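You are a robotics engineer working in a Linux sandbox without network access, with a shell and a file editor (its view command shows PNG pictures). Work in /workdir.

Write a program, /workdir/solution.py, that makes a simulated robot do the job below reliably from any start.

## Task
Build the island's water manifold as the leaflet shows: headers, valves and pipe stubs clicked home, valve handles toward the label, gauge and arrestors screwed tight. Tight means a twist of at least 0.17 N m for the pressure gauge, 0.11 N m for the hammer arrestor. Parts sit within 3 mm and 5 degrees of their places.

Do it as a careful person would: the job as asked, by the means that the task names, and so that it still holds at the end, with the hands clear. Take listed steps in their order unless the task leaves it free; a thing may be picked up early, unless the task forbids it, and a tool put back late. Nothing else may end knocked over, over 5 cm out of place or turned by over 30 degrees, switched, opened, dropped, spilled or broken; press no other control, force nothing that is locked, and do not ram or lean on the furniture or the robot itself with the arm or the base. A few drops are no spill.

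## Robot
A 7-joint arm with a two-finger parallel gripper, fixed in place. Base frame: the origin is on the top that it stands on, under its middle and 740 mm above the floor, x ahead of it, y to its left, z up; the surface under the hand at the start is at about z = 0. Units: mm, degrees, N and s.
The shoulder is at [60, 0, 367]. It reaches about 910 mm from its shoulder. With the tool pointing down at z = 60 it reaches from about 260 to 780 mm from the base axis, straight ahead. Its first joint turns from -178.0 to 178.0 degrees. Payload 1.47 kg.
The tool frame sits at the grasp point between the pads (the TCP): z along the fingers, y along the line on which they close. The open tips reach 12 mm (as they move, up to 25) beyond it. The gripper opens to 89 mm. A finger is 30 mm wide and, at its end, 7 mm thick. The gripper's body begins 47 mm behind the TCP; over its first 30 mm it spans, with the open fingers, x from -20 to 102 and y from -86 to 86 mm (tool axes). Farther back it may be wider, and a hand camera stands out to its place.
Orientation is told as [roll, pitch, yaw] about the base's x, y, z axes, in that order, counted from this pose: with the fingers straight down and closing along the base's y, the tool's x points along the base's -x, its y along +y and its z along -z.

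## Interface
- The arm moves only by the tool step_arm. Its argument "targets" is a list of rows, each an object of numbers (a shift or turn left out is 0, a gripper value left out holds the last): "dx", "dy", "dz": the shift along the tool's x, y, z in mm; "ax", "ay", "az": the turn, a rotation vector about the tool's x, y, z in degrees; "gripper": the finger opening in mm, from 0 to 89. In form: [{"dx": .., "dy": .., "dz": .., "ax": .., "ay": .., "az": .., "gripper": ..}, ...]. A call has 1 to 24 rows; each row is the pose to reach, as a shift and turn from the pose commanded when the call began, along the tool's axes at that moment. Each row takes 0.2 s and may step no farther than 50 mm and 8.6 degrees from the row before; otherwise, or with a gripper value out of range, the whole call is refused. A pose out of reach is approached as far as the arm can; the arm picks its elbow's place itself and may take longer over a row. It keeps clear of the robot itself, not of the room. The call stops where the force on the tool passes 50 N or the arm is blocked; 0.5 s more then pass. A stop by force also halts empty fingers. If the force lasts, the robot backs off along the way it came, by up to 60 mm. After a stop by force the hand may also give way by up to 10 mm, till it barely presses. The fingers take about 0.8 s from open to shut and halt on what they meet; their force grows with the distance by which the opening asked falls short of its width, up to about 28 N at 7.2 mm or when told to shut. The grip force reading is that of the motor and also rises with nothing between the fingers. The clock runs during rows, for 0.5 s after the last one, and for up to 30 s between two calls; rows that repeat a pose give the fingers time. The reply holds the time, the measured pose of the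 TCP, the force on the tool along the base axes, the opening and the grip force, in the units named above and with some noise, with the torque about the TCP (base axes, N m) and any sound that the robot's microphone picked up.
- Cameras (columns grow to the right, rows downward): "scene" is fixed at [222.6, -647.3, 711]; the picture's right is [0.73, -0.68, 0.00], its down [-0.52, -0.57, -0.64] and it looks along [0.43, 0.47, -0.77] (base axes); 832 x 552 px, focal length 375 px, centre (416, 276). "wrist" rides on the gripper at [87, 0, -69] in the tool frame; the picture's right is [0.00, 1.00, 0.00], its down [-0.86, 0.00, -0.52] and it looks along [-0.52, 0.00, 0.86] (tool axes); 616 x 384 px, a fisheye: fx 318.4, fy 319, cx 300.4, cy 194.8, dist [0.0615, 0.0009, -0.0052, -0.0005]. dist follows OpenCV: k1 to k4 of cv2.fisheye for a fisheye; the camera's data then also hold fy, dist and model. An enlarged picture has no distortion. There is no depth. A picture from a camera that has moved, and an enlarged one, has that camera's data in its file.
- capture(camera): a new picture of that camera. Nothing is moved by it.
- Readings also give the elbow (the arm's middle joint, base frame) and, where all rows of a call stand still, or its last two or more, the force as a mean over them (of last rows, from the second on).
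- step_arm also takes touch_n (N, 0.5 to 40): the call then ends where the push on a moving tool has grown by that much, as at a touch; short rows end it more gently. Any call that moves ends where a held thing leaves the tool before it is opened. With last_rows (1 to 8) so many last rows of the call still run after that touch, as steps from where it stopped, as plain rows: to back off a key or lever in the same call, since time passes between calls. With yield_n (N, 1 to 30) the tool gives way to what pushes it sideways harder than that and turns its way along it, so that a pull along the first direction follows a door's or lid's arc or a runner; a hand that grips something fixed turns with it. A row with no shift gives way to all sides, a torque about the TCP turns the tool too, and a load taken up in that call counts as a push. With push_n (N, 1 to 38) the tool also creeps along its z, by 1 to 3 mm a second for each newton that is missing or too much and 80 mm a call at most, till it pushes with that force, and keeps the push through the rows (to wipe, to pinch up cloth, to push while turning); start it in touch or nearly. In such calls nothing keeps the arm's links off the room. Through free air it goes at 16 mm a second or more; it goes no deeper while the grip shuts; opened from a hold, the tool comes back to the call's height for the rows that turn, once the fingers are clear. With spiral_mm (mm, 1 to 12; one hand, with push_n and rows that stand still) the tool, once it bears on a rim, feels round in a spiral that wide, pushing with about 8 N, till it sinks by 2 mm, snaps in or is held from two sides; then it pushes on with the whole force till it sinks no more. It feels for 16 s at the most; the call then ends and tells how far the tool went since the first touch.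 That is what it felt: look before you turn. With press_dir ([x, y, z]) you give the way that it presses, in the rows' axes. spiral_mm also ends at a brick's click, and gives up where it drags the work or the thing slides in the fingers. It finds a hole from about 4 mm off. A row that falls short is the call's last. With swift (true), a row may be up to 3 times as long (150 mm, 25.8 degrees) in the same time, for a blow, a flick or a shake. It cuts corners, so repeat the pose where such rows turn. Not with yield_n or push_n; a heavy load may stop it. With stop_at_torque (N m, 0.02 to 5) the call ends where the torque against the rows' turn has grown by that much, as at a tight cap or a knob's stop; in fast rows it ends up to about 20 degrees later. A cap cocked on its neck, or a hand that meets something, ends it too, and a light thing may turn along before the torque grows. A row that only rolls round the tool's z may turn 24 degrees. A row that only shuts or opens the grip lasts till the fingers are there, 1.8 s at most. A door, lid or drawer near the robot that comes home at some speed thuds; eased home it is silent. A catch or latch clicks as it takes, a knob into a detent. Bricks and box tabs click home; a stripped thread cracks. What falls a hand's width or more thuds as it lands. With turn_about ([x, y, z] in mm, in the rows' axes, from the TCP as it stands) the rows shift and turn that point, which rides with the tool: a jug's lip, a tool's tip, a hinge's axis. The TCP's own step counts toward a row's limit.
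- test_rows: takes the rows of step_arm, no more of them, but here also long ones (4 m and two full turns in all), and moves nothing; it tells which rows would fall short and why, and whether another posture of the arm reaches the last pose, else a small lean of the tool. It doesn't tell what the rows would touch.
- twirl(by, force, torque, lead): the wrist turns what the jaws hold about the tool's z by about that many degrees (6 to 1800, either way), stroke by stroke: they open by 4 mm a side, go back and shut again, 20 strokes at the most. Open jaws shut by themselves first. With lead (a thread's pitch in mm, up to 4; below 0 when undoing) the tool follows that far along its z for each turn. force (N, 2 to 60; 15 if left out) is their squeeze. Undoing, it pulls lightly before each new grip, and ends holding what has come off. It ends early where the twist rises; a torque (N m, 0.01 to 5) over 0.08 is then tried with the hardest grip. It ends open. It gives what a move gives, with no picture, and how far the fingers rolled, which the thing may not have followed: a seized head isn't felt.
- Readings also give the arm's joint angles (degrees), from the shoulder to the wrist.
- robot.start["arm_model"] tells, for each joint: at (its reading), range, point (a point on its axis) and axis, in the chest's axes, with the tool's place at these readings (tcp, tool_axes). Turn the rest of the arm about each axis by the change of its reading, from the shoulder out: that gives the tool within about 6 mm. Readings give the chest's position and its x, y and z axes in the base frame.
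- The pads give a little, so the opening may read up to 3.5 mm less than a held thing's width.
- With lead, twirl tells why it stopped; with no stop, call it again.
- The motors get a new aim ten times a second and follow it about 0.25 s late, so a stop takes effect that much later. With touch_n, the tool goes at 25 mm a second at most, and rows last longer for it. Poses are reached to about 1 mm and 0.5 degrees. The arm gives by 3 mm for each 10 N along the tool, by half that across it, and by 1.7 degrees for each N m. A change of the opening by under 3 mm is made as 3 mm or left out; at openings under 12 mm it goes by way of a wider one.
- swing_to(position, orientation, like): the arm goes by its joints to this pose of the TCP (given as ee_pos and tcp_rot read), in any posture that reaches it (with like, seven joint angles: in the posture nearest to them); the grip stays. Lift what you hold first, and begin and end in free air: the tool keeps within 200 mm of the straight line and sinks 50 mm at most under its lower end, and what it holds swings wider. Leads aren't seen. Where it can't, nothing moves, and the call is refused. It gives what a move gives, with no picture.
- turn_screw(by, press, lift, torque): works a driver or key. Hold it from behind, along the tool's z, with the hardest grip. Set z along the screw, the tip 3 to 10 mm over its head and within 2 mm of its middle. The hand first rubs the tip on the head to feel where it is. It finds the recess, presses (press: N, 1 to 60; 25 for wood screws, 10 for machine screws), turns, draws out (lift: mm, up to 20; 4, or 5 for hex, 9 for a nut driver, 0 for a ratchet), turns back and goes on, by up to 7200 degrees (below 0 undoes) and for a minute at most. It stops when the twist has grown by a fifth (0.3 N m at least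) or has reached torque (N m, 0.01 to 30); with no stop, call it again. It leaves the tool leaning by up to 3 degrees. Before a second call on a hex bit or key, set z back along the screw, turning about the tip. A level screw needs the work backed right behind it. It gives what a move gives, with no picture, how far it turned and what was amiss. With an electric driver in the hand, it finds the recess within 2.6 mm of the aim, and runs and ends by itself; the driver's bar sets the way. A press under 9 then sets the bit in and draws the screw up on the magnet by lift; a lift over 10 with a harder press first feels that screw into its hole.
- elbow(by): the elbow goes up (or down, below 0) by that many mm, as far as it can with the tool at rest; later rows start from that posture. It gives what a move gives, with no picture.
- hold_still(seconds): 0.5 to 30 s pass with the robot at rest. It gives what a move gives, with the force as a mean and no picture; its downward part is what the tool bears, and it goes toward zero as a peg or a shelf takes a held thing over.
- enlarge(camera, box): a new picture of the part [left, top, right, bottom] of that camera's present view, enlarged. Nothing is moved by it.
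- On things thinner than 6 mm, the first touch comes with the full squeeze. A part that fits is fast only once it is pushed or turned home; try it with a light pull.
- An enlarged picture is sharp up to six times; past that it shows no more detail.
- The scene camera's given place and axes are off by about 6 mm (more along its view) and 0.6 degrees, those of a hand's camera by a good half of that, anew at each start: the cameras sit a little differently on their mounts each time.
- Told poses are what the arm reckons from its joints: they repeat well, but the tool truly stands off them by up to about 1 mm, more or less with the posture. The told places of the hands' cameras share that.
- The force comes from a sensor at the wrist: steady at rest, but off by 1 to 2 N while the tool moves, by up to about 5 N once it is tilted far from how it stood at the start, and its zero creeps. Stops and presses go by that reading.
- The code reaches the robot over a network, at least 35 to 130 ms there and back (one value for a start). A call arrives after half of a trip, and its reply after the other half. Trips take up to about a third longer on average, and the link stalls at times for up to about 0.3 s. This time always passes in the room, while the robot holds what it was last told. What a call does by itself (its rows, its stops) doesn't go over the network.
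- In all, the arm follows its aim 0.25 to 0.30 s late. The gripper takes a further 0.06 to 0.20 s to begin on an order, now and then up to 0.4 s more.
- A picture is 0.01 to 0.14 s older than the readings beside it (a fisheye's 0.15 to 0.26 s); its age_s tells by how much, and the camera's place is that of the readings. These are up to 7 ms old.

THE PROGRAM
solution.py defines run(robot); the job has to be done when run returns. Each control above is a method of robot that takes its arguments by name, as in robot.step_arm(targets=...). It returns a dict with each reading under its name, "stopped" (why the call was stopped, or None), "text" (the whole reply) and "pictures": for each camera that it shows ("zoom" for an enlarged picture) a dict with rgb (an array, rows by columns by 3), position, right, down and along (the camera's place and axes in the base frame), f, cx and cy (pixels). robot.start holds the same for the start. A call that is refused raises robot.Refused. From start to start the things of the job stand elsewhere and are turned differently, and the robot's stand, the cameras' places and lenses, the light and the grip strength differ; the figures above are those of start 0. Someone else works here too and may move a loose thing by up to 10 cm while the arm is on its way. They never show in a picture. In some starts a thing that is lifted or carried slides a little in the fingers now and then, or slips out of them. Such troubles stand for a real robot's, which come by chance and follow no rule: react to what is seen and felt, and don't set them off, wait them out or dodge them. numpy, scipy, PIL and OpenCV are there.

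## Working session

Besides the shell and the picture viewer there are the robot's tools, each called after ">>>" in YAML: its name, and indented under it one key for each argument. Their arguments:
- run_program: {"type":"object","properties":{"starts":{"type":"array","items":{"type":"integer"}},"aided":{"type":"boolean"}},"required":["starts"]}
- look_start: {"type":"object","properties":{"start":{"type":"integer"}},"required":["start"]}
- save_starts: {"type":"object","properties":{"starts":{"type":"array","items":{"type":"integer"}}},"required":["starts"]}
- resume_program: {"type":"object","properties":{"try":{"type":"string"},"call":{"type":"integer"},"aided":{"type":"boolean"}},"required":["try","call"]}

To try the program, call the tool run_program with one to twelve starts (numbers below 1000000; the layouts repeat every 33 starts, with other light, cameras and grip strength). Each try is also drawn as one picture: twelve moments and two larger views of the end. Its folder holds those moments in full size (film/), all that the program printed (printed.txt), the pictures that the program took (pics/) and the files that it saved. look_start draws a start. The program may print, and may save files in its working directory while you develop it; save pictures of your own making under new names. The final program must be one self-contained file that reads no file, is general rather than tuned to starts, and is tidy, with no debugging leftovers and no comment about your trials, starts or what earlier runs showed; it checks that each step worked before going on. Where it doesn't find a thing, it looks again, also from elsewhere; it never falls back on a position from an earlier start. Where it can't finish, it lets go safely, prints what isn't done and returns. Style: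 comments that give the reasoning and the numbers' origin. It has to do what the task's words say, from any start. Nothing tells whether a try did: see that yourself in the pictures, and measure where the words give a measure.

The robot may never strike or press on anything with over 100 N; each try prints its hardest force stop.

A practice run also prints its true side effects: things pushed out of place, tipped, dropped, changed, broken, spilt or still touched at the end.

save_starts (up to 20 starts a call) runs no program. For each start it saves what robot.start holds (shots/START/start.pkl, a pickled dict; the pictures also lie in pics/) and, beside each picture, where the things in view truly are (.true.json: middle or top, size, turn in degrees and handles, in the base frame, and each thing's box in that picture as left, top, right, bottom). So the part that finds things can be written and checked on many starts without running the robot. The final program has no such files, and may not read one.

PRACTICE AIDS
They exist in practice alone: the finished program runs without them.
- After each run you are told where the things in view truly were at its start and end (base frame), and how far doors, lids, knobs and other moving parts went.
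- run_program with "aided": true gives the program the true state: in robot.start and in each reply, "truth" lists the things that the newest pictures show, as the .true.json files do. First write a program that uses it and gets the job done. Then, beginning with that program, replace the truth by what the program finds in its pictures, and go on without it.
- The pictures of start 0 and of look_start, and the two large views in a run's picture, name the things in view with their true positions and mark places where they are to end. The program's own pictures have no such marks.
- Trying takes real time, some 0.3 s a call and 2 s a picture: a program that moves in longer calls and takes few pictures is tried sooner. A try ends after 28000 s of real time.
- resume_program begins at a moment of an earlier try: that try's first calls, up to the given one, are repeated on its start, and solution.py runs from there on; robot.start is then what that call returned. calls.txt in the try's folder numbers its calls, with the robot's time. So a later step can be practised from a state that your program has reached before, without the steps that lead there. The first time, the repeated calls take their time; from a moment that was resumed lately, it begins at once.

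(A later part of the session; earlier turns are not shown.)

```bash
cd /workdir && grep -v '#DBG' src/70_bench.py
```

```text
# ---------------------------------------------------------------------------------------------
# Keeping track of the things on the bench, and moving them
# ---------------------------------------------------------------------------------------------

CONFIRMED = 0.5  # the share of its outline that has to show where a thing is thought to be
OVER_ALL = 300  # the leaflet, the tallest thing, is 265 mm high
# Six looks from 520 mm cover the bench; in the board's frame.
SURVEY = [(-400, -110), (-400, 230), (0, 230), (400, 230), (400, -110), (0, 0)]


class Bench:
    """What is known of the bench, and the handling of its parts."""

    def __init__(self, robot):
        self.arm = Arm(robot)
        self.things = []
        self.held, self.hold = None, None  # the part in the fingers, and its pose in the tool's frame
        self.traces = []  # the places at which things were lost from sight
        self.phantoms = []  # and those things
        self.scene_usable = True

    @property
    def board(self):
        return self.things[0].pose

    def others(self, thing):
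        return [other for other in self.things if other is not thing]

    def space(self, without=None):
        """The obstacles. Till the leaflet has been found, the arm stays above its height."""
        seen = any(thing.kind is LEAFLET for thing in self.things)
        return Space(self.others(without or self.held), 0 if seen else OVER_ALL)

    def missing(self, kind):
        return kind.count - sum(thing.kind is kind for thing in self.things)

    def travel(self, joints, opening=89):
        """Swings to a posture. Empty fingers go no wider than the opening for which there is room there."""
        arm = self.arm
        opening = max(20, min(opening, arm.width))
        if not self.held and abs(arm.width - opening) > 3:
            arm.grip(opening)
        load = carry(self.hold, self.held.kind.points[::4]) if self.held else np.zeros((0, 3))
        route = self.space().route(arm.joints, joints, arm.width, load)
        if route is None:
            raise NoWay("no clear way for the arm")
        arm.follow(route, self.held is not None)

    def go_and_look(self, point, distance, radius=None, **wishes):
        """A view of a point from above; of all round it, unless a radius is given."""
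        arm, space = self.arm, self.space()
        for further in (0, 70, 150):
            for joints in itertools.islice(space.lookouts(point, distance + further, arm.joints, **wishes), 2):
                with contextlib.suppress(NoWay):
                    self.travel(joints)
                    if arm.width < 85:
                        arm.grip(89)
                    return arm.look(point, radius) if radius else arm.look()
        raise Setback("no place to look from")

    # ----- finding things -----

    def survey(self, height):
        """Finds the board, calibrates the camera on it, and finds all the rest, looking from this height."""
        arm, views, self.things = self.arm, [], []
        arm.shift(Z * max(0, OVER_ALL + 60 - arm.tool[2, 3]))
        arm.raise_elbow()
        # A glimpse of the board's corner can pass for the whole, the wrong way round, with a merit of 1.2.
        for bearing, least in ((0, 1.35), (-35, 1.35), (35, LIKELY)):
            views.append(self.go_and_look(heading(bearing) * 340, height, roll=bearing - 90))
            views = self.balanced(arm.wrist, views)
            self.things = locate(views, BOARD, [], 1, least)
            if self.things:
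                break
        else:
            raise Setback("the board is nowhere to be seen")
        # With the hand this high, the fixed camera has a free view of the board.
        afar = [arm.look_from_afar(carry(self.board, X * x), radius)
                for x, radius in ((0, 380), (-100, 150), (100, 150))]
        views = self.balanced(arm.wrist, views + list(self.views_of_bench(SURVEY[:-1], height)))
        self.adjust_wrist_camera(views)
        for view in views:
            view.strike_out(self.things)
        self.add_missing(views)
        if self.missing(LEAFLET):
            raise Setback("the leaflet, which the arm has to keep clear of, is nowhere to be seen")
        # Only close views from several sides tell the camera's place from its turn.
        along, close = azimuth(self.board[:3, 0]), []
        for side, roll in ((0, 90), (90, 0), (180, 270), (90, 180)):
            with contextlib.suppress(Setback):  # any of them can be done without
                close.append(self.go_and_look(self.board[:3, 3], 260, 200, bearing=along + side, roll=along + roll))
        self.adjust_wrist_camera(views + close)
        self.review(views + close, self.things)
        self.adjust_scene_camera(self.balanced(arm.scene, afar))
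        self.restock(KINDS)

    def views_of_bench(self, places, height=520):
        places = [carry(self.board, (*place, -BOARD_TOP)) for place in places]
        if np.linalg.norm(places[-1] - self.arm.tool[:3, 3]) < np.linalg.norm(places[0] - self.arm.tool[:3, 3]):
            places.reverse()
        for place in places:
            with contextlib.suppress(Setback):  # the other looks overlap this one
                yield self.go_and_look(place, height, roll=azimuth(place - SHOULDER) - 90)

    @staticmethod
    def balanced(camera, views):
        """The same views with the colour cast that they show taken out."""
        camera.grey = bench_grey([view.picture["rgb"] for view in views[:1 if camera.name == "scene" else None]])
        return [camera.view(view.picture, view.carrier, view.hiders) for view in views]

    def adjust_wrist_camera(self, views):
        """Its seat is off by some 3.5 mm and 0.35 degrees; the bench is level and near z = 0."""
        board = self.things[0]
        level = frame((*board.place[:2], BOARD_TOP), Z, board.pose[:3, 0])
        board.pose, self.arm.wrist.mount, met = calibrate(
            views, level, [thing.body for thing in self.others(board)], (3.5, 0.35), (10, 10, 0.3, 3))
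        board.built = True
        if met < CONFIRMED:
            raise Setback("the board does not show clearly")

    def adjust_scene_camera(self, views):
        """Its seat is off by some 6 mm and 0.6 degrees; the board's place is known by now."""
        others = [thing.body for thing in self.things[1:]]
        # From afar that is as much as a clip's width, and the board's edges pass for each other;
        # so its patches of colour are matched first.
        shifts = [views[0].pose[:3, :2] @ shift for shift in itertools.product(range(-40, 41, 4), repeat=2)]
        shift = max(shifts, key=lambda shift: likeness(views, BOARD, shifted(self.board, -shift))[0])
        _, self.arm.scene.mount, met = calibrate(views, self.board, others, (8, 0.6), [0.01] * 4, shift)
        self.scene_usable = met > 0.7  # a sound fit has 0.8 and more, one on the wrong edges under 0.6

    def add_missing(self, views, least=LIKELY):
        for kind in KINDS:
            if self.missing(kind):
                found = locate(views, kind, self.things, self.missing(kind), least, self.phantoms)
                self.things += found

    def level(self, thing):
        """The height of what lies under a loose thing: the board or the bench."""
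        return BOARD_TOP if over_board(self.board, thing.place) else 0

    def confirm(self, views, thing):
        """Refines a loose thing's pose. False if it should show in the views but doesn't, None if hidden."""
        others = neighbours(self.others(thing), thing.kind, thing.pose)
        shares = [in_view(view, thing, others) for view in views]
        ranked = sorted(zip(shares, views),
                        key=lambda entry: np.linalg.norm(entry[1].eye - thing.place) / (entry[0] + 0.01))
        useful = [view for share, view in ranked if share > 0.35][:3]
        if not useful:
            return None
        T, met = refit(useful, thing, others, self.level(thing))
        # The gauge's dark case hardly shows on a dark bench. Where a thing is gone, 0.2 shows at most.
        if met >= (0.3 if thing.kind is GAUGE else CONFIRMED):
            thing.pose = T
            return True
        return False if max(shares) > 0.6 else None

    def forget(self, thing):
        self.things.remove(thing)
        self.phantoms.append(thing)
        self.traces.append(thing.place * (1, 1, 0))

    def review(self, views, things):
        """Brings these things up to date, and forgets those that are no longer where they were."""
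        for thing in [thing for thing in things if not thing.built]:
            if self.confirm(views, thing) is False and thing.kind is not LEAFLET:
                self.forget(thing)

    def restock(self, kinds):
        """Looks for things of these kinds that are missing: where they were lost, then all over."""
        def looks():
            while self.traces:
                place = self.traces.pop()
                yield self.go_and_look(place, 380)
                yield self.go_and_look(place, 300, bearing=azimuth(place - SHOULDER) + 100)
            yield from self.views_of_bench(SURVEY)

        views, more = [], looks()
        while any(self.missing(kind) for kind in kinds):
            view = next(more, None)
            if view is None:
                # What is left may lie in shadow: take a poorer match, to be checked from close by.
                self.add_missing(views, 0.9)
                break
            self.review([view], [thing for thing in self.things if np.linalg.norm(thing.place - view.eye) < 560])
            view.strike_out(self.things)
            views.append(view)
            self.add_missing(views[-2:])
        self.traces.clear()

    def inspect(self, thing):
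        """Looks over a part and its surroundings. Returns the view."""
        # How a fallen part slopes shows only in a second look: from the side, and after each trouble from another.
        side = azimuth(thing.place - SHOULDER) + 130 * (thing.mishaps + len(self.phantoms))
        views = [self.go_and_look(thing.place, 180 + thing.kind.radius, bearing=bearing)
                 for bearing in ([side, None] if thing.fallen else [None])]
        reach = 140 + thing.kind.radius  # of the hand, round the part's middle
        self.review(views, [other for other in self.things
                            if np.linalg.norm(other.place - thing.place) < reach + other.kind.radius])
        if self.traces:
            raise Setback("something is no longer where it was")
        return views[-1]

    # ----- taking and setting down -----

    def pick(self, thing, grasp, stance, overview):
        """Takes a part and lifts it clear."""
        arm, planned = self.arm, thing.pose
        # The camera looks through between the fingers.
        roomy = stance.opening < 50 and self.space(thing).hand_cost(stance.above, 50, 0 * Z) == 0
        self.travel(stance.joints, 50 if roomy else stance.opening)
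        view = arm.look(thing.place, thing.kind.radius + 25)
        if self.confirm([view], thing) is False:
            self.forget(thing)
            raise Setback(f"the {thing.kind} is no longer where it was")
        alone = thing.pose
        if np.linalg.norm(alone[:3, 3] - planned[:3, 3]) < 3:
            self.confirm([view, overview], thing)
        # The plan moves with the part over the bench, but keeps its height and its slant.
        lengthwise = 2 if abs(planned[2, 2]) < 0.9 else 0
        yaw = 0 if thing.kind.round and lengthwise == 0 else (
            azimuth(thing.pose[:3, lengthwise]) - azimuth(planned[:3, lengthwise]) + 180) % 360 - 180
        shift = (thing.place - planned[:3, 3]) * (1, 1, 0)
        # More than this the open fingers don't have to spare; a steep part's yaw matters less.
        if np.linalg.norm(shift) > 5 or abs(yaw) * np.linalg.norm(planned[:2, lengthwise]) > 6:
            raise Setback(f"the {thing.kind} has shifted")
        thing.pose = pose(shift) @ turn(Z, yaw, planned[:3, 3]) @ planned
        T = thing.pose @ grasp.pose
        exit_shifts = self.space(thing).way_out(thing, T, grasp.width)
        if exit_shifts is None:
            raise Setback(f"the {thing.kind} is stuck under the robot's plate")
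        arm.grip(stance.opening)
        arm.settle(shifted(T, stance.way * 32))
        arm.move(T, 2.5, touch_n=5)
        if arm.miss(T) > 3:
            raise Setback(f"the fingers met something on their way to the {thing.kind}")
        aim = carry(inverse(arm.tool), T[:3, 3])
        arm.grip(0)
        # The pads give, so the opening may read up to 3.5 mm under the part's width.
        if not grasp.width - 4 < arm.width < grasp.width + 2:
            if arm.empty:
                self.forget(thing)
            arm.grip(stance.opening)
            raise Setback(f"the fingers did not close on the {thing.kind}")
        # Closing has drawn the part into the middle between the fingers.
        self.held, self.hold = thing, pose(aim * (1, 0, 1)) @ inverse(grasp.pose)
        lean = inverse(thing.pose) @ alone
        if thing.kind.name == "header" and abs(rotation_vector(lean)[0]) > 5:  # its roll shows best from close by
            self.hold = self.hold @ lean
        for shift in exit_shifts:
            arm.move(shifted(T, shift), 4, touch_n=15)
        arm.move(shifted(T, sum(exit_shifts[-1:]) + Z * 30), 5, touch_n=20)
        if arm.stopped and not arm.empty:
            arm.move(T, 3, touch_n=5)
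            self.let_go(stance)
            raise Setback(f"the {thing.kind} does not come free")
        self.still_held()
        arm.move(shifted(T, sum(exit_shifts[-1:]) * (1 - Z) + stance.way * LIFT), 20)

    def still_held(self):
        if self.arm.empty:
            raise Setback("the part slipped out of the fingers")

    def sight(self, base, point):
        """How far a fixed thing lies off its supposed place near this point, as the hand now sees it.

        The arm's reckoning is off by up to 1 mm, and differently in each posture.
        """
        self.held.pose = self.arm.tool @ self.hold
        view = self.arm.look(point, np.clip(0.6 * base.kind.radius, 45, 200))
        others = neighbours(self.others(base), base.kind, base.pose)
        freedoms = [(X, None, 1.2), (Y, None, 1.2), (Z, None, 0.3)]
        fitted, met = fit([view], base.kind.solids, base.pose, freedoms, 4, others)
        return (fitted - base.pose)[:3, 3] * (met > CONFIRMED)

    def check_hold(self, drift, at_seat):
        """Measures how the part sits in the fingers, in which it may have slid or tipped.

        drift is how far the seat lies off its supposed place, by the arm's present reckoning.
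        """
        self.still_held()
        arm, kind = self.arm, self.held.kind
        middle = carry(arm.tool, self.hold[:3, 3])
        views = [arm.look(middle, min(kind.radius + 12, 110))]
        if self.scene_usable and at_seat:  # it was calibrated on the board, and is 5 mm off elsewhere
            views.append(arm.look_from_afar(middle, kind.radius + 20))
            views[1].pose = shifted(views[1].pose, drift)
        T = arm.tool @ self.hold
        others = neighbours(self.others(self.held), kind, T)
        fitted = refit_held(views, kind, T, arm.width, others)
        if fitted is None:
            raise Setback(f"the {kind} can't be made out in the fingers")
        self.hold = inverse(arm.tool) @ fitted

    def bring(self, goals, height, base):
        """Carries the held part to this height over the best goal, which lies on the base, if any.

        Returns that goal, the stance, and the pose of the tool that takes the part there.
        """
        width, drift = self.arm.width, np.zeros(3)
        for looked in (False, True):
            self.still_held()
            put = self.space().put(Grasp(inverse(self.hold), round(width), 0), goals, self.arm.joints)
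            if put is None:
                raise Setback(f"the {self.held.kind} can't be put there as it is held")
            _, goal, stance = put
            if self.arm.miss(stance.above) > 60 + LIFT * looked:
                self.travel(stance.joints)
                looked = False
            if not looked:
                self.arm.settle(shifted(stance.tool, Z * height))
                if base:
                    drift = self.sight(base, goal[:3, 3] - Z * (30 + 20 * (base.kind.name == "valve")))
                self.check_hold(drift, base is not None)
            # The goal stays unless the part has slid so far that another is better.
            goals = [(cost - 2 * (T is goal), T) for cost, T in goals]
        return goal, stance, shifted(goal, drift) @ inverse(self.hold)

    def let_go(self, stance):
        """Opens the fingers and draws the hand back."""
        self.held.pose = self.arm.tool @ self.hold
        self.held = None
        self.arm.grip(stance.opening)
        self.arm.shift(stance.way * 20, 4, touch_n=12)
        self.arm.shift(stance.way * (LIFT - 20), 15, touch_n=12)

    def set_down(self, goals):
        """Sets the held part down on the bench, gently, at one of these goals."""
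        thing = self.held
        # If it has slid in the grip, the fingers may reach the bench first; it then drops the last bit.
        goals = [(cost + drop / 2, shifted(T, Z * drop)) for cost, T in goals for drop in (0, 3, 9)]
        _, stance, T = self.bring(goals, 35, None)
        self.arm.settle(shifted(T, Z * 20))
        self.arm.move(shifted(T, -Z * 1.5), 2, touch_n=4)
        self.let_go(stance)
        thing.pose = at_rest(thing.kind, thing.pose, 0)

    def give_up_held(self):
        """The held part has left the fingers; it is to be looked for from here."""
        self.held.pose = self.arm.tool @ self.hold
        self.forget(self.held)
        self.held = None

    def recover(self):
        """After a setback: frees the hand of what it holds, and gets it clear."""
        arm = self.arm
        if self.held and arm.empty:
            self.give_up_held()
        if self.held:
            try:
                # A part that sticks in its seat comes out, or slides from the fingers, within 45 N.
                clear = shifted(arm.aim, Z * 40)
                for _ in range(3):
                    if arm.miss(clear) > 3:
                        arm.move(clear, 5, touch_n=15)
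                space = self.space()
                self.set_down([(0, T) for spot in space.free_spots(arm.tool[:3, 3])
                               for T in space.perches(self.held.kind, spot)])
            except (Setback, arm.robot.Refused):
                # With no better place in reach, it is lowered till it touches what is under it.
                if not arm.empty:
                    arm.shift(-Z * arm.tool[2, 3], 3, touch_n=4)
                    arm.grip(arm.width + 10)
                self.give_up_held()
        if arm.tool[2, 3] < 200:
            arm.shift(unit(Z - arm.tool[:3, 1] * arm.tool[2, 1]) * min(LIFT, 200 - arm.tool[2, 3]), 6, touch_n=15)
```

```bash
cd /workdir && grep -v '#DBG' src/80_job.py | head -450
```

```text
# ---------------------------------------------------------------------------------------------
# The job
# ---------------------------------------------------------------------------------------------

# How far each part goes into its seat, how much of that way is free of force, and the height over
# its seat below which it is surely off the rim (measured; a held part's height is known to 3 mm).
FITS = {"header": (21, 8, 16.8), "gauge": (8, 8, 4.7), "arrestor": (8, 8, 4.7), "valve": (20, 6, 13),
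        "stub": (20, 16, 9)}
# The twist that counts as tight, and the one aimed at: just short of the thread's end (N m).
TWISTS = {"gauge": (0.17, 0.29), "arrestor": (0.11, 0.19)}
THREAD = 4  # a screwed part sinks by this much
PATIENCE = 12  # setbacks at one seat; a part that slips or is moved costs up to three
# Push fits take up to about 35 N; a part slides in the grip from some 24 N on; the robot stops at 50 N.
GRIP_PUSH, FIRM_PUSH = 24, 41
# A chamfer takes a part in from about 1.4 mm off, so tries 2.4 mm apart leave no gaps. They go
# mainly across the pads: on the line along which the fingers close, a held part's place is known.
PECKS = [(0, 0), (2.4, 0), (-2.4, 0), (4.8, 0), (-4.8, 0), (1.2, 2.1), (-1.2, -2.1), (-1.2, 2.1), (1.2, -2.1),
         (7.2, 0), (-7.2, 0)]


class Seat:
    """A place for a part, at an offset in the frame of the thing or the seat that carries it."""

    def __init__(self, kind, base, offset):
        self.kind, self.base, self.offset = kind, base, offset
        self.part, self.tried, self.done, self.setbacks = None, False, False, 0
        self.trouble = "the work has not come that far"

    @property
    def bearer(self):
        return self.base.part if isinstance(self.base, Seat) else self.base

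    @property
    def pose(self):
        return self.bearer.pose @ self.offset

    @property
    def goals(self):
        """(cost, pose) pairs. A valve swivels when home, so its handle can be turned afterwards."""
        if self.kind.name == "header":
            return [(0, self.pose)]
        return [((2 + abs(spin) / 120) * (spin != 0 and self.kind.name == "valve"), self.pose @ turn(Z, spin))
                for spin in range(-160, 181, 20)]


def leaflet_steps(board):
    """The leaflet's steps 2 to 5, each as queues of seats; the queues of a step may take turns.

    The gauge comes before the arrestor next to it, which would be in the way of the turning
    fingers, and each row is filled away from its arrestor, so that the hand has the open side.
    The near row's stubs come first: its valves can only be reached across the far row.
    """
    headers = {colour: Seat(HEADERS[colour], board, pose((HEADER_MIDDLE[colour], y, CLIP_FLOOR + TUBE_HEIGHT)))
               for colour, y in ROW.items()}

    def on(colour, kind, x, height):
        return Seat(kind, headers[colour], pose((x - HEADER_MIDDLE[colour], 0, height)) @ turn(Z, -90))

    def in_port(colour, kind, x):
        return on(colour, kind, x, PORT_TOP - FITS[kind.name][0] - kind.corners[:, 2].min())

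    valves = {colour: [on(colour, VALVES[colour], x, SPIGOT_TOP + 10) for x in SPIGOTS[colour]] for colour in ROW}
    return [[[seat] for seat in headers.values()],
            [[in_port("blue", GAUGE, PORTS["blue"][0]), in_port("blue", ARRESTOR, PORTS["blue"][1])],
             [in_port("red", ARRESTOR, PORTS["red"][0])]],
            list(valves.values()),
            [[Seat(STUBS[colour], valve, pose(Z * 50)) for colour in ROW for valve in valves[colour]]]]


class Job(Bench):
    """The building of the manifold."""

    # ----- getting a part to its seat -----

    def loose(self, kind):
        return [thing for thing in self.things if thing.kind is kind and not thing.built]

    def easiest(self, seats):
        """The (seat, part) that can be joined most easily; one that needs a layover if none can at once."""
        pairs = [(seat, thing) for seat in seats for thing in self.loose(seat.kind)]
        if not pairs:
            raise Setback(f"no {seats[0].kind} can be found")
        # One that has fallen onto the board goes first: each part that is built in takes room from the hand.
        pairs = [(seat, thing) for seat, thing in pairs if self.level(thing) and thing.mishaps < 6] or pairs
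        best = (np.inf, min(pairs, key=lambda pair: pair[1].mishaps))
        for seat, thing in pairs:
            plan = self.space(thing).transfer(thing, seat.goals)
            cost = plan[0] + 2 * thing.mishaps if plan else np.inf
            best = min(best, (cost, (seat, thing)), key=lambda entry: entry[0])
            if cost < 1.5:
                break
        return best[1]

    def fetch(self, seat, thing):
        """Takes the part, and is True if it can go to its seat. Else it eases the next try."""
        view = self.inspect(thing)
        space = self.space(thing)
        direct = space.transfer(thing, seat.goals)
        # A plan that costs this much is cramped in more than one way; a layover may open a roomier one.
        if not direct or direct[0] > 5.5:
            plan, places = space.layover(thing, seat.goals) or (None, None)
            if plan and (not direct or plan[0] + 3 < direct[0]):
                thing.mishaps += plan[0] > DEAD_END
                self.pick(thing, plan[1], plan[2], view)
                self.set_down(places)
                return False
        if direct:
            self.pick(thing, direct[1], direct[2], view)
            return True
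        self.make_room(thing)
        return False

    def make_room(self, thing):
        """Moves away a loose part that keeps the hand from this one, or rolls this one into the open."""
        fixed = [other for other in self.others(thing) if other.built or other.kind.name not in FITS]
        space, options = Space(fixed), []
        for grasp in grasps(thing):
            stance = space.stance(thing.pose @ grasp.pose, grasp.width)
            if stance and leaves_room(thing, stance):
                hand = carry(stance.tool, np.vstack(hand_points(stance.opening)))
                blockers = [other for other in self.others(thing) if other not in fixed
                            and min(other.gap(hand + stance.way * out).min() for out in (0, 30, 60)) < 6]
                cost = len(blockers) + (grasp.cost + stance.cost) / 4
                options += [(cost + blocker.mishaps, blocker) for blocker in blockers]
        plan = (thing.mishaps or not options) and self.space(thing).rolling(thing)
        if plan:
            self.roll_out(thing, *plan)
        elif options:
            self.move_aside(min(options, key=lambda entry: entry[0])[1])
        else:
            if thing.kind is GAUGE:  # in a nook, a shadow may have passed for it
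                self.forget(thing)
            raise Setback(f"the hand can't get at the {thing.kind}")

    def roll_out(self, thing, stance, stroke, shift):
        """Rolls a part under the fingertips. The next look tells how far it has come."""
        arm = self.arm
        self.travel(stance.joints, 0)
        arm.grip(0)
        arm.settle(shifted(stance.tool, Z * 10))
        arm.rest()
        unloaded = arm.force
        arm.move(shifted(stance.tool, -Z * 3), 1.2, touch_n=3)
        arm.bear_down(unloaded, 7, stance.tool[2, 3] - 5)  # enough for the pads not to skid
        arm.shift(stroke, 2, touch_n=10)
        arm.shift(Z * 5, 0.7)  # slowly, so that it is not set rolling
        arm.shift(Z * LIFT, 15, touch_n=12)
        thing.pose = shifted(thing.pose, shift)

    def move_aside(self, thing):
        view = self.inspect(thing)
        plan, places = self.space(thing).layover(thing, []) or (None, None)
        if not plan:
            thing.mishaps += 1
            raise Setback(f"the {thing.kind} is in the way and can't be moved")
        self.pick(thing, plan[1], plan[2], view)
        self.set_down(places)

    def feel_in(self, kind, T, unloaded):
        """Lowers the held part toward the tool pose T; on a rim, tries round about. True once it is in.

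        It lifts between tries: dragged over a valve's rim, a stub would turn that valve.
        """
        arm = self.arm
        depth, free, entered = FITS[kind.name]
        across = unit(np.cross(T[:3, 1], Z))
        for aside in np.array(PECKS) @ (across, np.cross(Z, across)):
            arm.settle(shifted(T, aside + Z * (depth + 3)))
            arm.move(shifted(T, aside + Z * (depth - free)), 1.2, touch_n=5)
            arm.bear_down(unloaded, 13, T[2, 3] + min(depth - free + 1.5, entered - 0.3))
            self.still_held()
            height = arm.tool[2, 3] - T[2, 3]
            if height < entered:
                return True
            if kind.name in TWISTS:
                entered = max(entered, height - 3.5)  # a thread's way in is short; the rim as felt is the better guide
            arm.ease_off(unloaded)
            arm.shift(Z * 4, 4)
        return False

    def insert(self, seat):
        """Puts the held part into its seat, pushes it in as far as the grip allows, and lets go."""
        arm, thing = self.arm, self.held
        depth, seat.tried = FITS[thing.kind.name][0], True
        for _ in range(2):
            # From this high, the camera sees the part's end clear of the seat.
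            goal, stance, T = self.bring(seat.goals, depth + 35, seat.bearer)
            arm.settle(shifted(T, Z * (depth + 8)))
            arm.rest()
            unloaded, snaps = arm.force, arm.snaps
            if self.feel_in(thing.kind, T, unloaded):
                break
        else:
            raise Setback(f"the {thing.kind} does not find its way in")
        met = arm.bear_down(unloaded, 8 if thing.kind.name in TWISTS else GRIP_PUSH, T[2, 3] - 8)
        if arm.snaps == snaps and arm.force[2] - unloaded[2] < 2.5:
            raise Setback(f"the {thing.kind} has gone past its seat")
        arm.ease_off(unloaded)
        # The height can deceive, where the part has slid in the fingers; on a rim it would topple.
        if arm.snaps == snaps and thing.kind.name != "header" and not arm.caught():
            raise Setback(f"the {thing.kind} stands on the rim of its seat")
        # A valve's gripping end resists for the last 11 to 15 mm; its other end slides on freely.
        if thing.kind.name == "valve" and arm.snaps == snaps and met < T[2, 3] + 7:
            arm.shift(Z * depth, 3, touch_n=15)
            if not arm.stopped:
                self.hold = self.hold @ END_OVER_END
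                raise Setback(f"the {thing.kind} is upside down")
        self.let_go(stance)
        # It is in its seat, at whatever turn about its axis it was brought.
        thing.pose, thing.built, thing.clicked = goal, True, arm.snaps > snaps
        seat.part = thing

    # ----- making it fast -----

    def press(self, thing):
        """Presses a part home with the fingertips, which can't slip as a grip does. True at a click."""
        arm, kind = self.arm, thing.kind
        # A header is pressed on the spigot that stands between its two clips. A valve snaps only
        # when it stands straight, so the fingers are spread to bear on its rim on all sides.
        along = SPIGOTS[kind.colour][0] - HEADER_MIDDLE[kind.colour] if kind.name == "header" else 0
        opening, slope = (13, 2) if kind.name == "valve" else (0, 6)
        stance = self.space(thing).pressing(carry(thing.pose, (along, 0, kind.corners[:, 2].max())), opening,
                                            [(tilt, tilt / slope) for tilt in (0, 8, 16, 24)], thing.mishaps)
        if not stance:
            raise Setback(f"no room to press the {kind} home")
        self.travel(stance.joints, opening)
        arm.grip(opening)
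        arm.settle(shifted(stance.tool, Z * (FITS[kind.name][0] + 6)))
        arm.rest()
        unloaded, snaps, lowest = arm.force, arm.snaps, stance.tool[2, 3] - 3
        arm.move(shifted(stance.tool, -Z * 4), 1.5, touch_n=4)
        proud = arm.tool[2, 3] - stance.tool[2, 3]
        if arm.snaps == snaps:
            arm.bear_down(unloaded, FIRM_PUSH, lowest)
        # One that stands proud and hasn't clicked is cocked on its seat.
        for radius in (1.5, 3):
            if arm.snaps == snaps and proud > 2 and arm.tool[2, 3] > lowest and not arm.stopped:
                arm.rock(radius)
        arm.ease_off(unloaded)
        arm.move(stance.above, 10)
        return arm.snaps > snaps

    def tighten(self, thing):
        """Screws a part in by strokes till the wrist feels the twist that is aimed at."""
        arm = self.arm
        needed, aim = TWISTS[thing.kind.name]
        width, holds = HOLDS[thing.kind.name]
        plan = self.space(thing).stroke(frame(thing.place, Z, X) @ slanted(0, holds[0][1], 0, width, 1), width)
        if not plan:
            raise Setback(f"no room to turn the {thing.kind}")
        T, joints, span = plan
        self.travel(joints, width + 10)
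        arm.grip(width + 10)
        arm.settle(shifted(T, Z * 24))
        arm.settle(T)
        total, held_back, careful = 0, 0, 0
        # The thread takes three turns; twice that many mean that it has not caught.
        while total < 2200:
            arm.rest()
            unloaded, zero = arm.force, arm.torque[2]
            arm.grip(0)
            if abs(arm.width - width) > 4:
                arm.grip(width + 10)
                raise Setback(f"the {thing.kind} is not between the fingers")
            start, turned, twist = arm.tool, 0, 0
            while turned < span - 4 and twist < aim:
                before = turned
                if careful:
                    arm.roll(3, 3.1)
                else:
                    arm.roll(span - turned, 12, 1.2 * (turned == 0), stop_at_torque=0.9 * needed + 0.02)
                turned = (rotation_vector(inverse(start) @ arm.tool)[2] + 30) % 360 - 30
                twist = arm.torque[2] - zero
                # A stop by torque comes late and backs off, so the end is felt for in small steps.
                careful = 8 if arm.stopped or twist > 0.6 * needed else max(0, careful - 1)
                held_back += twist > 1.3 * needed
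                if "blocked" in str(arm.stopped) or held_back > 12 or turned < before - 30:
                    break
            total += max(turned, 20)
            if twist >= aim or held_back > 12:
                arm.roll(-1.7 * twist, 3)  # the arm is wound up by 1.7 degrees per N m
                arm.grip(width + 10)
                arm.shift(Z * 45, 8, touch_n=12)
                thing.pose = shifted(thing.pose, -Z * THREAD)
                return
            # A tool that turns off the part's axis is pushed aside, by 6.7 N for each mm.
            swing = (turn(-Z, turned) - np.eye(4))[:2, :2]
            if turned > 50:
                offset = np.linalg.solve(swing, (arm.force - unloaded)[:2] / 6.7)
                T = shifted(T, np.r_[np.clip(-0.6 * offset, -1, 1), 0])
            arm.grip(width + 10)
            arm.roll(-turned, 23)
            arm.move(T)
        arm.shift(Z * 45, 8, touch_n=12)
        raise Setback(f"the {thing.kind} turns without getting tight")

    def measure(self, thing):
        """Looks at a built-in part from close by. Returns its pose as seen, or None if it isn't there."""
        kind, T = thing.kind, thing.pose
        others = neighbours(self.others(thing), kind, T)
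        views = []
        for look in range(3):
            # Each look is from elsewhere, and after a mishap all of them are.
            bearing = azimuth(T[:3, 0]) + (90 if kind.name == "header" else 20) + 120 * look + 50 * thing.mishaps
            distance = 150 + kind.radius / 2 + 35 * ((look + thing.mishaps) % 3)
            views.append(self.go_and_look(thing.place, distance, kind.radius + 15, bearing=bearing))
            fitted, met = refit_built(views, kind, T, others)
            # One view leaves the depth open; it will do where it shows all as expected.
            expected = np.linalg.norm((fitted - T)[:3, 3]) < 3.5 and kind.name != "header"
            if met > CONFIRMED and (expected or len(views) > 1):
                return fitted
        return None

    def swivel(self, thing, wanted, closing=None):
        """Grips a part in its seat, and turns it by this angle, or by as much of it as there is room for."""
        arm, space, width = self.arm, self.space(thing), HOLDS[thing.kind.name][0]
        for angle in np.clip(wanted, [-100, -50, -20], [100, 50, 20]):
            stance = space.swivel(thing, angle, closing)
            if stance:
                break
        else:
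            raise Setback(f"no room to grip the {thing.kind} in its seat")
        self.travel(stance.joints, stance.opening)
        arm.grip(stance.opening)
        arm.settle(shifted(stance.tool, stance.way * 30))
        arm.settle(stance.tool)
        arm.grip(0)
        start = arm.tool
        if abs(arm.width - width) < 4:
            spins = np.linspace(0, angle, int(abs(angle) / 6) + 2)[1:]
            arm.step([inverse(arm.aim) @ turn(Z, spin, thing.place) @ arm.aim for spin in spins])
        thing.pose = thing.pose @ turn(Z, rotation_vector(arm.tool @ inverse(start))[2])
        arm.grip(stance.opening)
        arm.shift(stance.way * LIFT, 8, touch_n=12)

    def aim_handle(self, seat, seen):
        """Turns a valve, which has just been seen, till its handle points to the label."""
        thing = seat.part
        for _ in range(7):
            if seen is None:
                thing.mishaps += 1
                raise Setback(f"the handle of the {thing.kind} can't be made out")
            spin = (azimuth(seen[:3, 0]) - azimuth(seat.pose[:3, 0]) + 180) % 360 - 180
            thing.pose = seat.pose @ turn(Z, spin)
            # Half of the 5 degrees that are allowed is left for the error of the pictures.
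            if abs(spin) < 2.5:
                return
            self.swivel(thing, -spin)
            seen = self.measure(thing)
        raise Setback(f"the handle of the {thing.kind} does not come round to the label")

    def set_upright(self, seat, seen):
        """Straightens a stub, which has just been seen, by closing the fingers on it where it should be."""
        # Its middle, which has to be within 3 mm, is off by half as much as its top.
        for tolerance in (2.5, 3, 4.5):
            if seen is None:
                break
            lean = (seen[:3, 3] + 40 * seen[:3, 2] * np.sign(seen[2, 2]) - seat.pose[:3, 3]) * (1, 1, 0)
            if np.linalg.norm(lean) < tolerance:
                return
            self.swivel(seat.part, 0, unit(lean))
            seen = self.measure(seat.part)
        raise Setback(f"the {seat.kind} does not stand upright")

    def make_fast(self, seat):
        """Checks that the part is in its seat, and clicks it home or screws it tight."""
        thing, name = seat.part, seat.kind.name
        if name not in TWISTS and not thing.clicked:
            thing.clicked, thing.presses = self.press(thing), thing.presses + 1
        seen = self.measure(thing)
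        shift = None if seen is None else (seen - thing.pose)[:3, 3]
        # 4.5 mm are the 3 that are allowed, and the error of the pictures.
        if seen is None or np.linalg.norm(shift[:2]) > 4.5 or (abs(shift[2]) > 6 and name in TWISTS):
            if thing.clicked:
                raise Setback(f"the {thing.kind} has clicked, but does not show in its seat")
            seat.part, thing.built = None, False
            if seen is None:
                self.forget(thing)
            else:
                thing.pose = seen
            raise Setback(f"the {thing.kind} has not stayed in its seat")
        if name in TWISTS:
            self.tighten(thing)
        elif not thing.clicked:
            if thing.presses % 2 == 0:
                # It has to come out again; a valve or a stub to be tried with its other end.
                seat.part, thing.built = None, False
                thing.pose = seen @ END_OVER_END if thing.kind.two_ended else seen
            raise Setback(f"the {thing.kind} does not click home")
        elif name == "header":
            # The clips fix all but its place along them.
            thing.pose = seat.pose @ pose(X * carry(inverse(seat.pose), seen[:3, 3])[0])
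        elif name == "valve":
            self.aim_handle(seat, seen)
        else:
            self.set_upright(seat, seen)
            self.aim_handle(seat.base, self.measure(seat.bearer))  # the stub may have turned its valve
        seat.done = True

    # ----- the whole -----

    def reclaim(self, seat):
        """Looks whether a part that has got lost is in its seat after all, or lies on it."""
        thing = Thing(seat.kind, shifted(seat.pose, Z * 6 * (seat.setbacks // 2 % 3)))
        thing.mishaps = int(seat.setbacks)
        self.things.append(thing)  # the hand keeps clear of it meanwhile
        try:
            seen = self.measure(thing)
        finally:
            self.things.remove(thing)
        if seen is not None:
            self.things.append(thing)
            thing.pose, thing.built = seen, np.linalg.norm((seen - seat.pose)[:2, 3]) < 3
            if thing.built:
                turned = seen if thing.kind.two_ended else seat.pose
                seat.part, thing.pose = thing, pose(seat.pose[:3, 3], turned[:3, :3])

    def advance(self, seats):
        """Does the next thing toward filling one of these seats."""
        seat, thing = seats[0], None
        try:
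            for seat in seats:
                if seat.tried and not seat.part and self.missing(seat.kind):
                    self.reclaim(seat)
            seat = next((seat for seat in seats if seat.part), seats[0])
            if not seat.part:
                self.restock(KINDS if self.traces else [seat.kind for seat in seats if not self.loose(seat.kind)])
                seat, thing = self.easiest(seats)
                # A part that lies loose in or across the seat has to go first.
                room = Thing(seat.kind, seat.pose)
                thing = next((other for other in self.things if not other.built and other.kind.name in FITS
                              and room.gap(other.points).min() < 10), thing)
                if not (self.fetch(seat, thing) if thing.kind is seat.kind else self.move_aside(thing)):
                    seat.setbacks, seat.trouble = seat.setbacks + 0.5, "no way to its seat was found"
                    return
                self.insert(seat)
            self.make_fast(seat)
        except (Setback, self.arm.robot.Refused) as setback:
            seat.setbacks += 1
            seat.trouble = setback
            if thing or seat.part:
                (thing or seat.part).mishaps += 1
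            self.recover()

    def build(self, steps):
        """Works through the steps in their order. A seat is given up after so many setbacks."""
        for queues in steps:
            while True:
                waiting = [[seat for seat in queue if not seat.done and seat.setbacks < PATIENCE
```

```bash
cd /workdir && cp -r src dev/src_v4; sed -n 85,300p src/30_vision.py; cat src/45_grasps.py
```

```text
            off = np.linalg.norm(flat, axis=-1) + 1e-9
            angle = off
            for _ in range(6):
                angle = off / self.bent(angle)
            flat = flat * (np.tan(angle) / off)[..., None]
        return unit(np.concatenate([flat, np.ones_like(flat[..., :1])], -1)) @ self.pose[:3, :3].T

    def on_level(self, pixels, height):
        rays = self.rays(pixels)
        return self.eye + rays * ((height - self.eye[2]) / np.minimum(rays[..., 2:], -0.01))

    def shows(self, pixels, margin=3):
        return ((pixels >= margin) & (pixels < self.size - 1 - margin)).all(-1)

    def covered(self, bodies):
        """The pixels that these (solids, pose) pairs take up, found on a coarser grid."""
        columns, rows = (np.arange(1, size, 3) for size in self.size)
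        rays = self.rays(np.stack(np.meshgrid(columns, rows), -1).reshape(-1, 2))
        hit = first_hit(bodies, self.eye, rays)[1].reshape(len(rows), -1) >= 0
        return cv2.resize(np.uint8(hit), tuple(self.size), interpolation=cv2.INTER_NEAREST) > 0

    def maps(self):
        """For each material, how much each pixel shows it; NaN where the view is blocked.

        White and black count against their surroundings: by a factor of 1.35 and 1.6 in full.
        """
        maps = np.array([colour_share(material, self.smooth) for material in MATERIALS[:-2]]
                        + [np.log(self.smooth.min(-1) + 4) / np.log(1.35),
                           -np.log(self.smooth.max(-1) + 4) / np.log(1.6)], np.float32)
        maps[-2] = cv2.morphologyEx(maps[-2], cv2.MORPH_CLOSE, np.ones((5, 5)))  # bridges print
        maps[:, self.covered(self.hiders)] = maps[:, [0, -1]] = maps[:, :, [0, -1]] = np.nan
        return maps

    def unexplained(self):
        """The pixels in which a thing may yet be found: within reach, not seen at too flat a slant."""
        ground = self.on_level(np.moveaxis(np.indices(self.size[::-1])[::-1], 0, -1), 0)
        return (np.isfinite(self.maps[0]) & (np.linalg.norm(ground - self.eye, axis=-1) < 1.7 * self.eye[2])
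                & (np.linalg.norm(ground[..., :2], axis=-1) < 1100) & (ground[..., 0] > -150))

    def strike_out(self, things):
        """Takes the colours of these things out of the search. Things may lie on wood, though."""
        wood = [([solid for solid in thing.kind.solids if solid.colour == "wood"], thing.pose) for thing in things]
        rest = [([solid for solid in thing.kind.solids if solid.colour != "wood"], thing.pose) for thing in things]
        taken = self.covered(rest)
        self.maps[:-2, taken] *= 0
        self.maps[MATERIALS.index("wood"), self.covered(wood)] *= 0
        self.unexplained[taken] = False

    def colours(self, pixels):
        at = [pixels[..., 1], pixels[..., 0]]
        return np.stack([map_coordinates(self.smooth[..., c], at, order=1, mode="nearest")
                         for c in range(3)], -1)


class Outline:
    """The points of a thing's outline that a view should show, and where it does show them.

    A lenient one also counts rims that show only as a change of shade: in glare, in deep shadow,
    or in front of something of the same colour.
    """

    def __init__(self, view, solids, T, others=(), lenient=False):
        self.view, self.lenient = view, lenient
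        bodies = [(solids, T)] + list(others) + view.hiders
        palette = np.array([solid.colour for group, _ in bodies for solid in group] + [""])
        to_camera = inverse(view.pose) @ T
        spacing = max(1.5, np.sqrt(sum(solid.radius for solid in solids)) / 7)
        points, tangents, owners = [np.zeros((0, 3))], [np.zeros((0, 3))], [np.zeros(0, int)]
        for number, solid in enumerate(solids):
            own = carry(to_camera, solid.corners)
            if solid.colour == "plain" or own[:, 2].min() < 25:  # the picture cuts off what is nearer
                continue
            rim = solid.corners[cv2.convexHull(np.float32(own[:, :2] / own[:, 2:]),
                                               returnPoints=False)[:, 0]]
            sides = np.roll(rim, -1, 0) - rim
            ends = np.cumsum(np.linalg.norm(sides, axis=1))
            at = np.arange(spacing / 2, ends[-1], spacing)
            side = np.searchsorted(ends, at)
            points.append(rim[side] + sides[side] - unit(sides[side]) * (ends[side] - at)[:, None])
            tangents.append(unit(sides[side]))
            owners.append(np.full(len(at), number))
        points, tangents, owners = map(np.concatenate, (points, tangents, owners))
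        world = carry(T, points)
        pixels = view.pixels(world)
        along = view.pixels(world + 0.2 * tangents @ T[:3, :3].T) - pixels
        normals = unit(along[:, ::-1] * [1, -1])
        depth = np.linalg.norm(world - view.eye, axis=1)
        scale = view.focal[0] / depth  # pixels per mm
        nudge = normals * np.maximum(0.7 * scale, 1.0)[:, None]
        _, inner = first_hit(bodies, view.eye, view.rays(pixels - nudge))
        beyond, outer = first_hit(bodies, view.eye, view.rays(pixels + nudge))
        # An edge that runs along the line of sight is short in the picture, and counts less.
        weights = np.linalg.norm(along, axis=1) / (0.2 * scale)
        distinct = (palette[outer] != palette[owners]) | (lenient & (beyond > depth + 12))
        keep = (inner == owners) & (beyond > depth - 1.5) & distinct & view.shows(pixels) & (weights > 0.2)
        self.points, self.normals, self.scale = points[keep], normals[keep], scale[keep]
        self.weights, self.palette, self.expected = weights[keep], palette[owners[keep]], pixels[keep]
        self.found, self.strength = self.expected, np.zeros(keep.sum())

    def search(self, reach):
        """Looks across the outline, this many mm each way, for the rim of each piece."""
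        if not len(self.points):
            return self
        half = max(3.0, reach * np.median(self.scale))
        step = max(0.5, half / 24)
        offsets = np.arange(-np.ceil(half / step), np.ceil(half / step) + 1) * step
        gap = int(np.ceil(max(1.5, 0.35 * np.median(self.scale)) / step))
        wide = np.arange(-len(offsets) // 2 + 1 - gap, len(offsets) // 2 + 1 + gap) * step
        line = self.view.colours(self.expected[:, None] + wide[:, None] * self.normals[:, None])
        inside, outside = line[:, :-2 * gap], line[:, 2 * gap:]
        share = np.zeros(inside.shape[:2])
        for colour in set(self.palette):
            rows = self.palette == colour
            share[rows] = edge_share(colour, inside[rows], outside[rows])
        if self.lenient:
            change = np.linalg.norm(inside - outside, axis=2) / (inside + outside + 20).mean(2)
            share = np.maximum(share, 0.3 * ramp(change, 0.08, 0.25))
        slope = np.linalg.norm(np.gradient(line, axis=1), axis=2)[:, gap:-gap]
        merit = share * np.sqrt(slope) * np.exp(-0.5 * (offsets / half) ** 2)
        rows, best = np.arange(len(line)), merit.argmax(1)
        # The materials tell which rim it is; the steepest change of colour tells just where.
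        window = np.clip(best[:, None] + np.arange(-gap, gap + 1), 0, len(offsets) - 1)
        steep = slope[rows[:, None], window]
        steep = np.maximum(steep - 0.6 * steep.max(1, keepdims=True), 1e-9)
        offset = (offsets[window] * steep).sum(1) / steep.sum(1)
        self.found = self.expected + offset[:, None] * self.normals
        self.strength = ramp(share[rows, best], 0.1, 0.5) * self.view.shows(self.found)
        return self

    def misfit(self, T):
        """How far (mm) each point of the outline lies from the rim that was found."""
        off = self.view.pixels(carry(T, self.points)) - self.found
        return (off * self.normals).sum(1) / self.scale

    def matched(self, T):
        """How many of the outline's points have a rim at their place."""
        return (self.weights * self.strength * (np.abs(self.misfit(T)) < np.maximum(0.8, 1.3 / self.scale))).sum()

    def trust(self, T, tolerance):
        tolerance = np.maximum(tolerance, 0.5 / self.scale)
        return self.weights * self.strength / (1 + (self.misfit(T) / tolerance) ** 2)


def refine(outlines, place, doubts, tolerance, start):
    """Gauss-Newton on the numbers that place(numbers) turns into a pose; doubts are their priors."""
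    def misfits(numbers):
        T = place(numbers)
        return np.concatenate([outline.misfit(T) for outline in outlines])

    numbers = start.copy()
    for _ in range(3):
        slopes = np.column_stack([misfits(numbers + 0.01 * e) for e in np.eye(len(numbers))])
        now, T = misfits(numbers), place(numbers)
        slopes = (slopes - now[:, None]) / 0.01
        # Neighbouring points err together, so each is worth only a part of a measurement.
        trust = 0.5 * np.concatenate([outline.trust(T, tolerance) for outline in outlines])
        prior = 1 / np.asarray(doubts, float) ** 2
        numbers -= np.linalg.solve(slopes.T @ (slopes * trust[:, None]) + np.diag(prior),
                                   slopes.T @ (now * trust) + prior * numbers)
    return numbers


def support(outlines, T, least=16):
    """The share of the outline along which the pictures show a rim. Under so many points prove little."""
    whole = sum(outline.weights.sum() for outline in outlines)
    return sum(outline.matched(T) for outline in outlines) / max(least, whole)


def converge(views, solids, place, doubts, reach, others, lenient=False, start=0):
    """Seeks the rims in ever narrower bands and refines. Returns the numbers and their support."""
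    numbers = np.zeros(len(doubts)) + start
    for band in [reach] + [r for r in reach * 0.6 ** np.arange(8) if r > 1.5] + [1.5]:
        T = place(numbers)
        outlines = [Outline(view, solids, T, others, lenient).search(band) for view in views]
        numbers = refine(outlines, place, doubts, band / 4, numbers)
    return numbers, support(outlines, place(numbers))


def fit(views, solids, T, freedoms, reach, others=(), lenient=False):
    """Moves a model till its outline lies on the pictures' rims. Returns its pose and support.

    A freedom is (axis, point, doubt): a shift along the axis if point is None, else a turn.
    """
    def place(numbers):
        moved = T
        for (axis, point, _), number in zip(freedoms, numbers):
            moved = (pose(axis * number) if point is None else turn(axis, number, point)) @ moved
        return moved

    numbers, met = converge(views, solids, place, [doubt for _, _, doubt in freedoms], reach, others, lenient)
    return place(numbers), met


def calibrate(views, T, others, seat_doubts, board_doubts, shift=(0, 0, 0)):
    """Fits a camera's true seat, from this shift on, and the board together. Returns both, and their support.

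    The doubts are those of the seat's place and turn, and of the board's place and turn.
    """
    def mount(numbers):
        return pose(numbers[:3], Rotation.from_rotvec(numbers[3:6], degrees=True).as_matrix())

    def place(numbers):
        for view in views:
            view.correct(mount(numbers))
        return pose(numbers[6:9]) @ turn(Z, numbers[9], T[:3, 3]) @ T

    doubts = np.r_[np.repeat(seat_doubts, 3), board_doubts]
    numbers, met = converge(views, BOARD.solids, place, doubts, 2.5 * seat_doubts[0], others,
                            start=np.pad(shift, (0, 7)))
    return place(numbers), mount(numbers), met

# ---------------------------------------------------------------------------------------------
# Grasps
# ---------------------------------------------------------------------------------------------

class Grasp:
    """The tool's pose in a thing's frame, the width that it closes on, and how poor a hold it is."""

    def __init__(self, T, width, cost):
        self.pose, self.width, self.cost = T, width, cost


# Holds on round parts: the tool's slant from the part's axis, the height of the fingertips'
# middle on that axis, and a cost. A lying part has to be stood up, so its best holds slant by
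# 50 to 60 degrees: the hand then clears both the bench and the header. On a valve the fingers
# stay on the cuff, over the handle. A stub's last hold is for one whose end alone can be reached.
HOLDS = {
    "valve": (26.3, [(0, 12, 0), (25, 15, 0.3), (40, 18, 0.8), (50, 19.5, 0.3), (60, 21, 0), (70, 22.5, 0.3),
                     (90, 23.5, 0.5)]),
    "stub": (16, [(0, 27, 0), (20, 25, 0.2), (35, 22, 0.4), (50, 18, 0.6), (60, 12, 0.8), (90, 0, 1), (30, 33, 2.5)]),
    "arrestor": (25, [(0, 29, 0), (25, 26, 0.2), (40, 12, 0.5), (50, 5, 0), (50, 22, 0.4), (60, 8, 0.1),
                      (60, 24, 0.5), (60, -10, 0.5), (70, 10, 0.5), (90, 5, 0.5), (90, 28, 1), (90, -12, 1),
                      (115, 8, 1), (130, 8, 1), (180, -14, 1)]),
    "gauge": (50.8, [(0, 13, 0), (20, 11, 0.1), (35, 10, 0.2), (50, 10, 0.4), (65, 11, 0.7), (90, 12, 1),
                     (120, 12, 0.5), (130, 11, 0.5), (150, 10, 0.5), (180, 8, 0.5)]),
}


def slanted(slant, height, depth, width, flip):
    """A hold on a cylinder about z, from its +x side; the tips' middle is depth past the axis."""
    tip = turn(Y, slant) @ frame((0, 0, 0), -Z, flip * X)
    return pose((-depth, 0, height)) @ tip @ pose(-Z * fingertip(width))


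def round_grasps(kind, T):
    """Holds from all sides of a round part; of one that lies, only those from above."""
    width, holds = HOLDS[kind.name]
    ends = (UPRIGHT, END_OVER_END) if kind.two_ended else (UPRIGHT,)
    holds = list(itertools.product(ends, holds, (1, -1)))
    if abs(T[2, 2]) > 0.9:
        return [Grasp(end @ turn(Z, side) @ slanted(slant, height, 1.5 if slant % 180 else 0, width, flip), width, cost)
                for end, (slant, height, cost), flip in holds for side in range(0, 360 if slant % 180 else 180, 18)]
    # A part on the board may jut out over its edge, where the fingers can go deeper.
    found, floors = [], (0, BOARD_TOP) if carry(T, kind.corners)[:, 2].min() > BOARD_TOP - 4 else (0,)

    def add(end, side, hold, width, cost, spare):
        """Draws the hold back, by spare at most, till the fingers stay 2.2 mm over what lies under them."""
        turned = end @ turn(Z, azimuth((T @ end)[2, :3]) + side)
        tips = np.vstack([solid.corners for opening in (width, width + 8) for solid in finger_shapes(opening)])
        for floor in floors:
            back = max(0, floor + 2.2 - carry(T @ turned @ hold, tips)[:, 2].min()) / (T @ turned)[2, 0]
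            if back < spare:
                found.append(Grasp(turned @ pose(X * back) @ hold, width, cost + 2 * ramp(back / spare, 0.5, 1)))

    for (end, (slant, height, cost), flip), side in itertools.product(holds, (0, -10, 10, -20, 20, -30, 30)):
        # The lower corner of a tip, 15 mm from its middle, has to pass the axis by 2 mm.
        spare = 2 + 15 * abs(np.cos(np.radians(slant)))
        add(end, side, slanted(slant, height, 4, width, flip), width, cost + abs(side) / 30, spare)
    if kind.two_ended:
        # One that lies along a wall, or far out, can still be taken by its two ends.
        length = np.ptp(kind.corners[:, 2])
        for side, aside, flip in itertools.product(range(-48, 49, 8), (0, -7, 7, -12, 12), (1, -1)):
            hold = frame((fingertip(length) - 8, aside, 0), -X, flip * Y)
            add(UPRIGHT, side, hold, length, length / 60 + abs(aside) / 15 + abs(side) / 60, width / 2 + 1)
    return found


@functools.cache
def header_grasps(kind):
    """Holds on the tube. Its weight and its two clips both have their middle near x = 5."""
    found = []
    for x, roll, pitch, flip in itertools.product(
            (5, -6, -18, 18, 30, 41, 55, -35), (0, -20, 20, -38, 38, -52, 52, -62, 62, -75, 75, -90, 90, -128, 128),
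            (0, -20, 20, -35, 35), (1, -1)):
        hold = turn(X, roll) @ turn(Y, -90) @ slanted(90 + pitch, -x, 6 if roll % 90 == 0 else 3, 28.4, flip)
        # The camera can't make out what comes nearer than 45 mm.
        near = np.linalg.norm(kind.points - carry(hold, CAMERA[:3, 3]), axis=1).min()
        found.append(Grasp(hold, 28.4, abs(x - 5) / 30 + abs(pitch) / 40 + abs(roll) / 50 + ramp(near, 45, 25)))
    return found


def grasps(thing):
    """The grasps of a thing that come from above, the firmest first.

    After mishaps with the thing their order is stirred, so that a poor grasp is not tried for ever.
    """
    kind, T = thing.kind, thing.pose
    found, stir = [], np.random.default_rng(thing.mishaps)
    for grasp in header_grasps(kind) if kind.name == "header" else round_grasps(kind, T):
        tilt = angle_between((T @ grasp.pose)[:3, 2], -Z)
        if tilt < 62:
            cost = grasp.cost + ramp(tilt, 42, 62) + min(thing.mishaps, 2) * stir.random()
            found.append(Grasp(grasp.pose, grasp.width, cost))
    return sorted(found, key=lambda grasp: grasp.cost)
```

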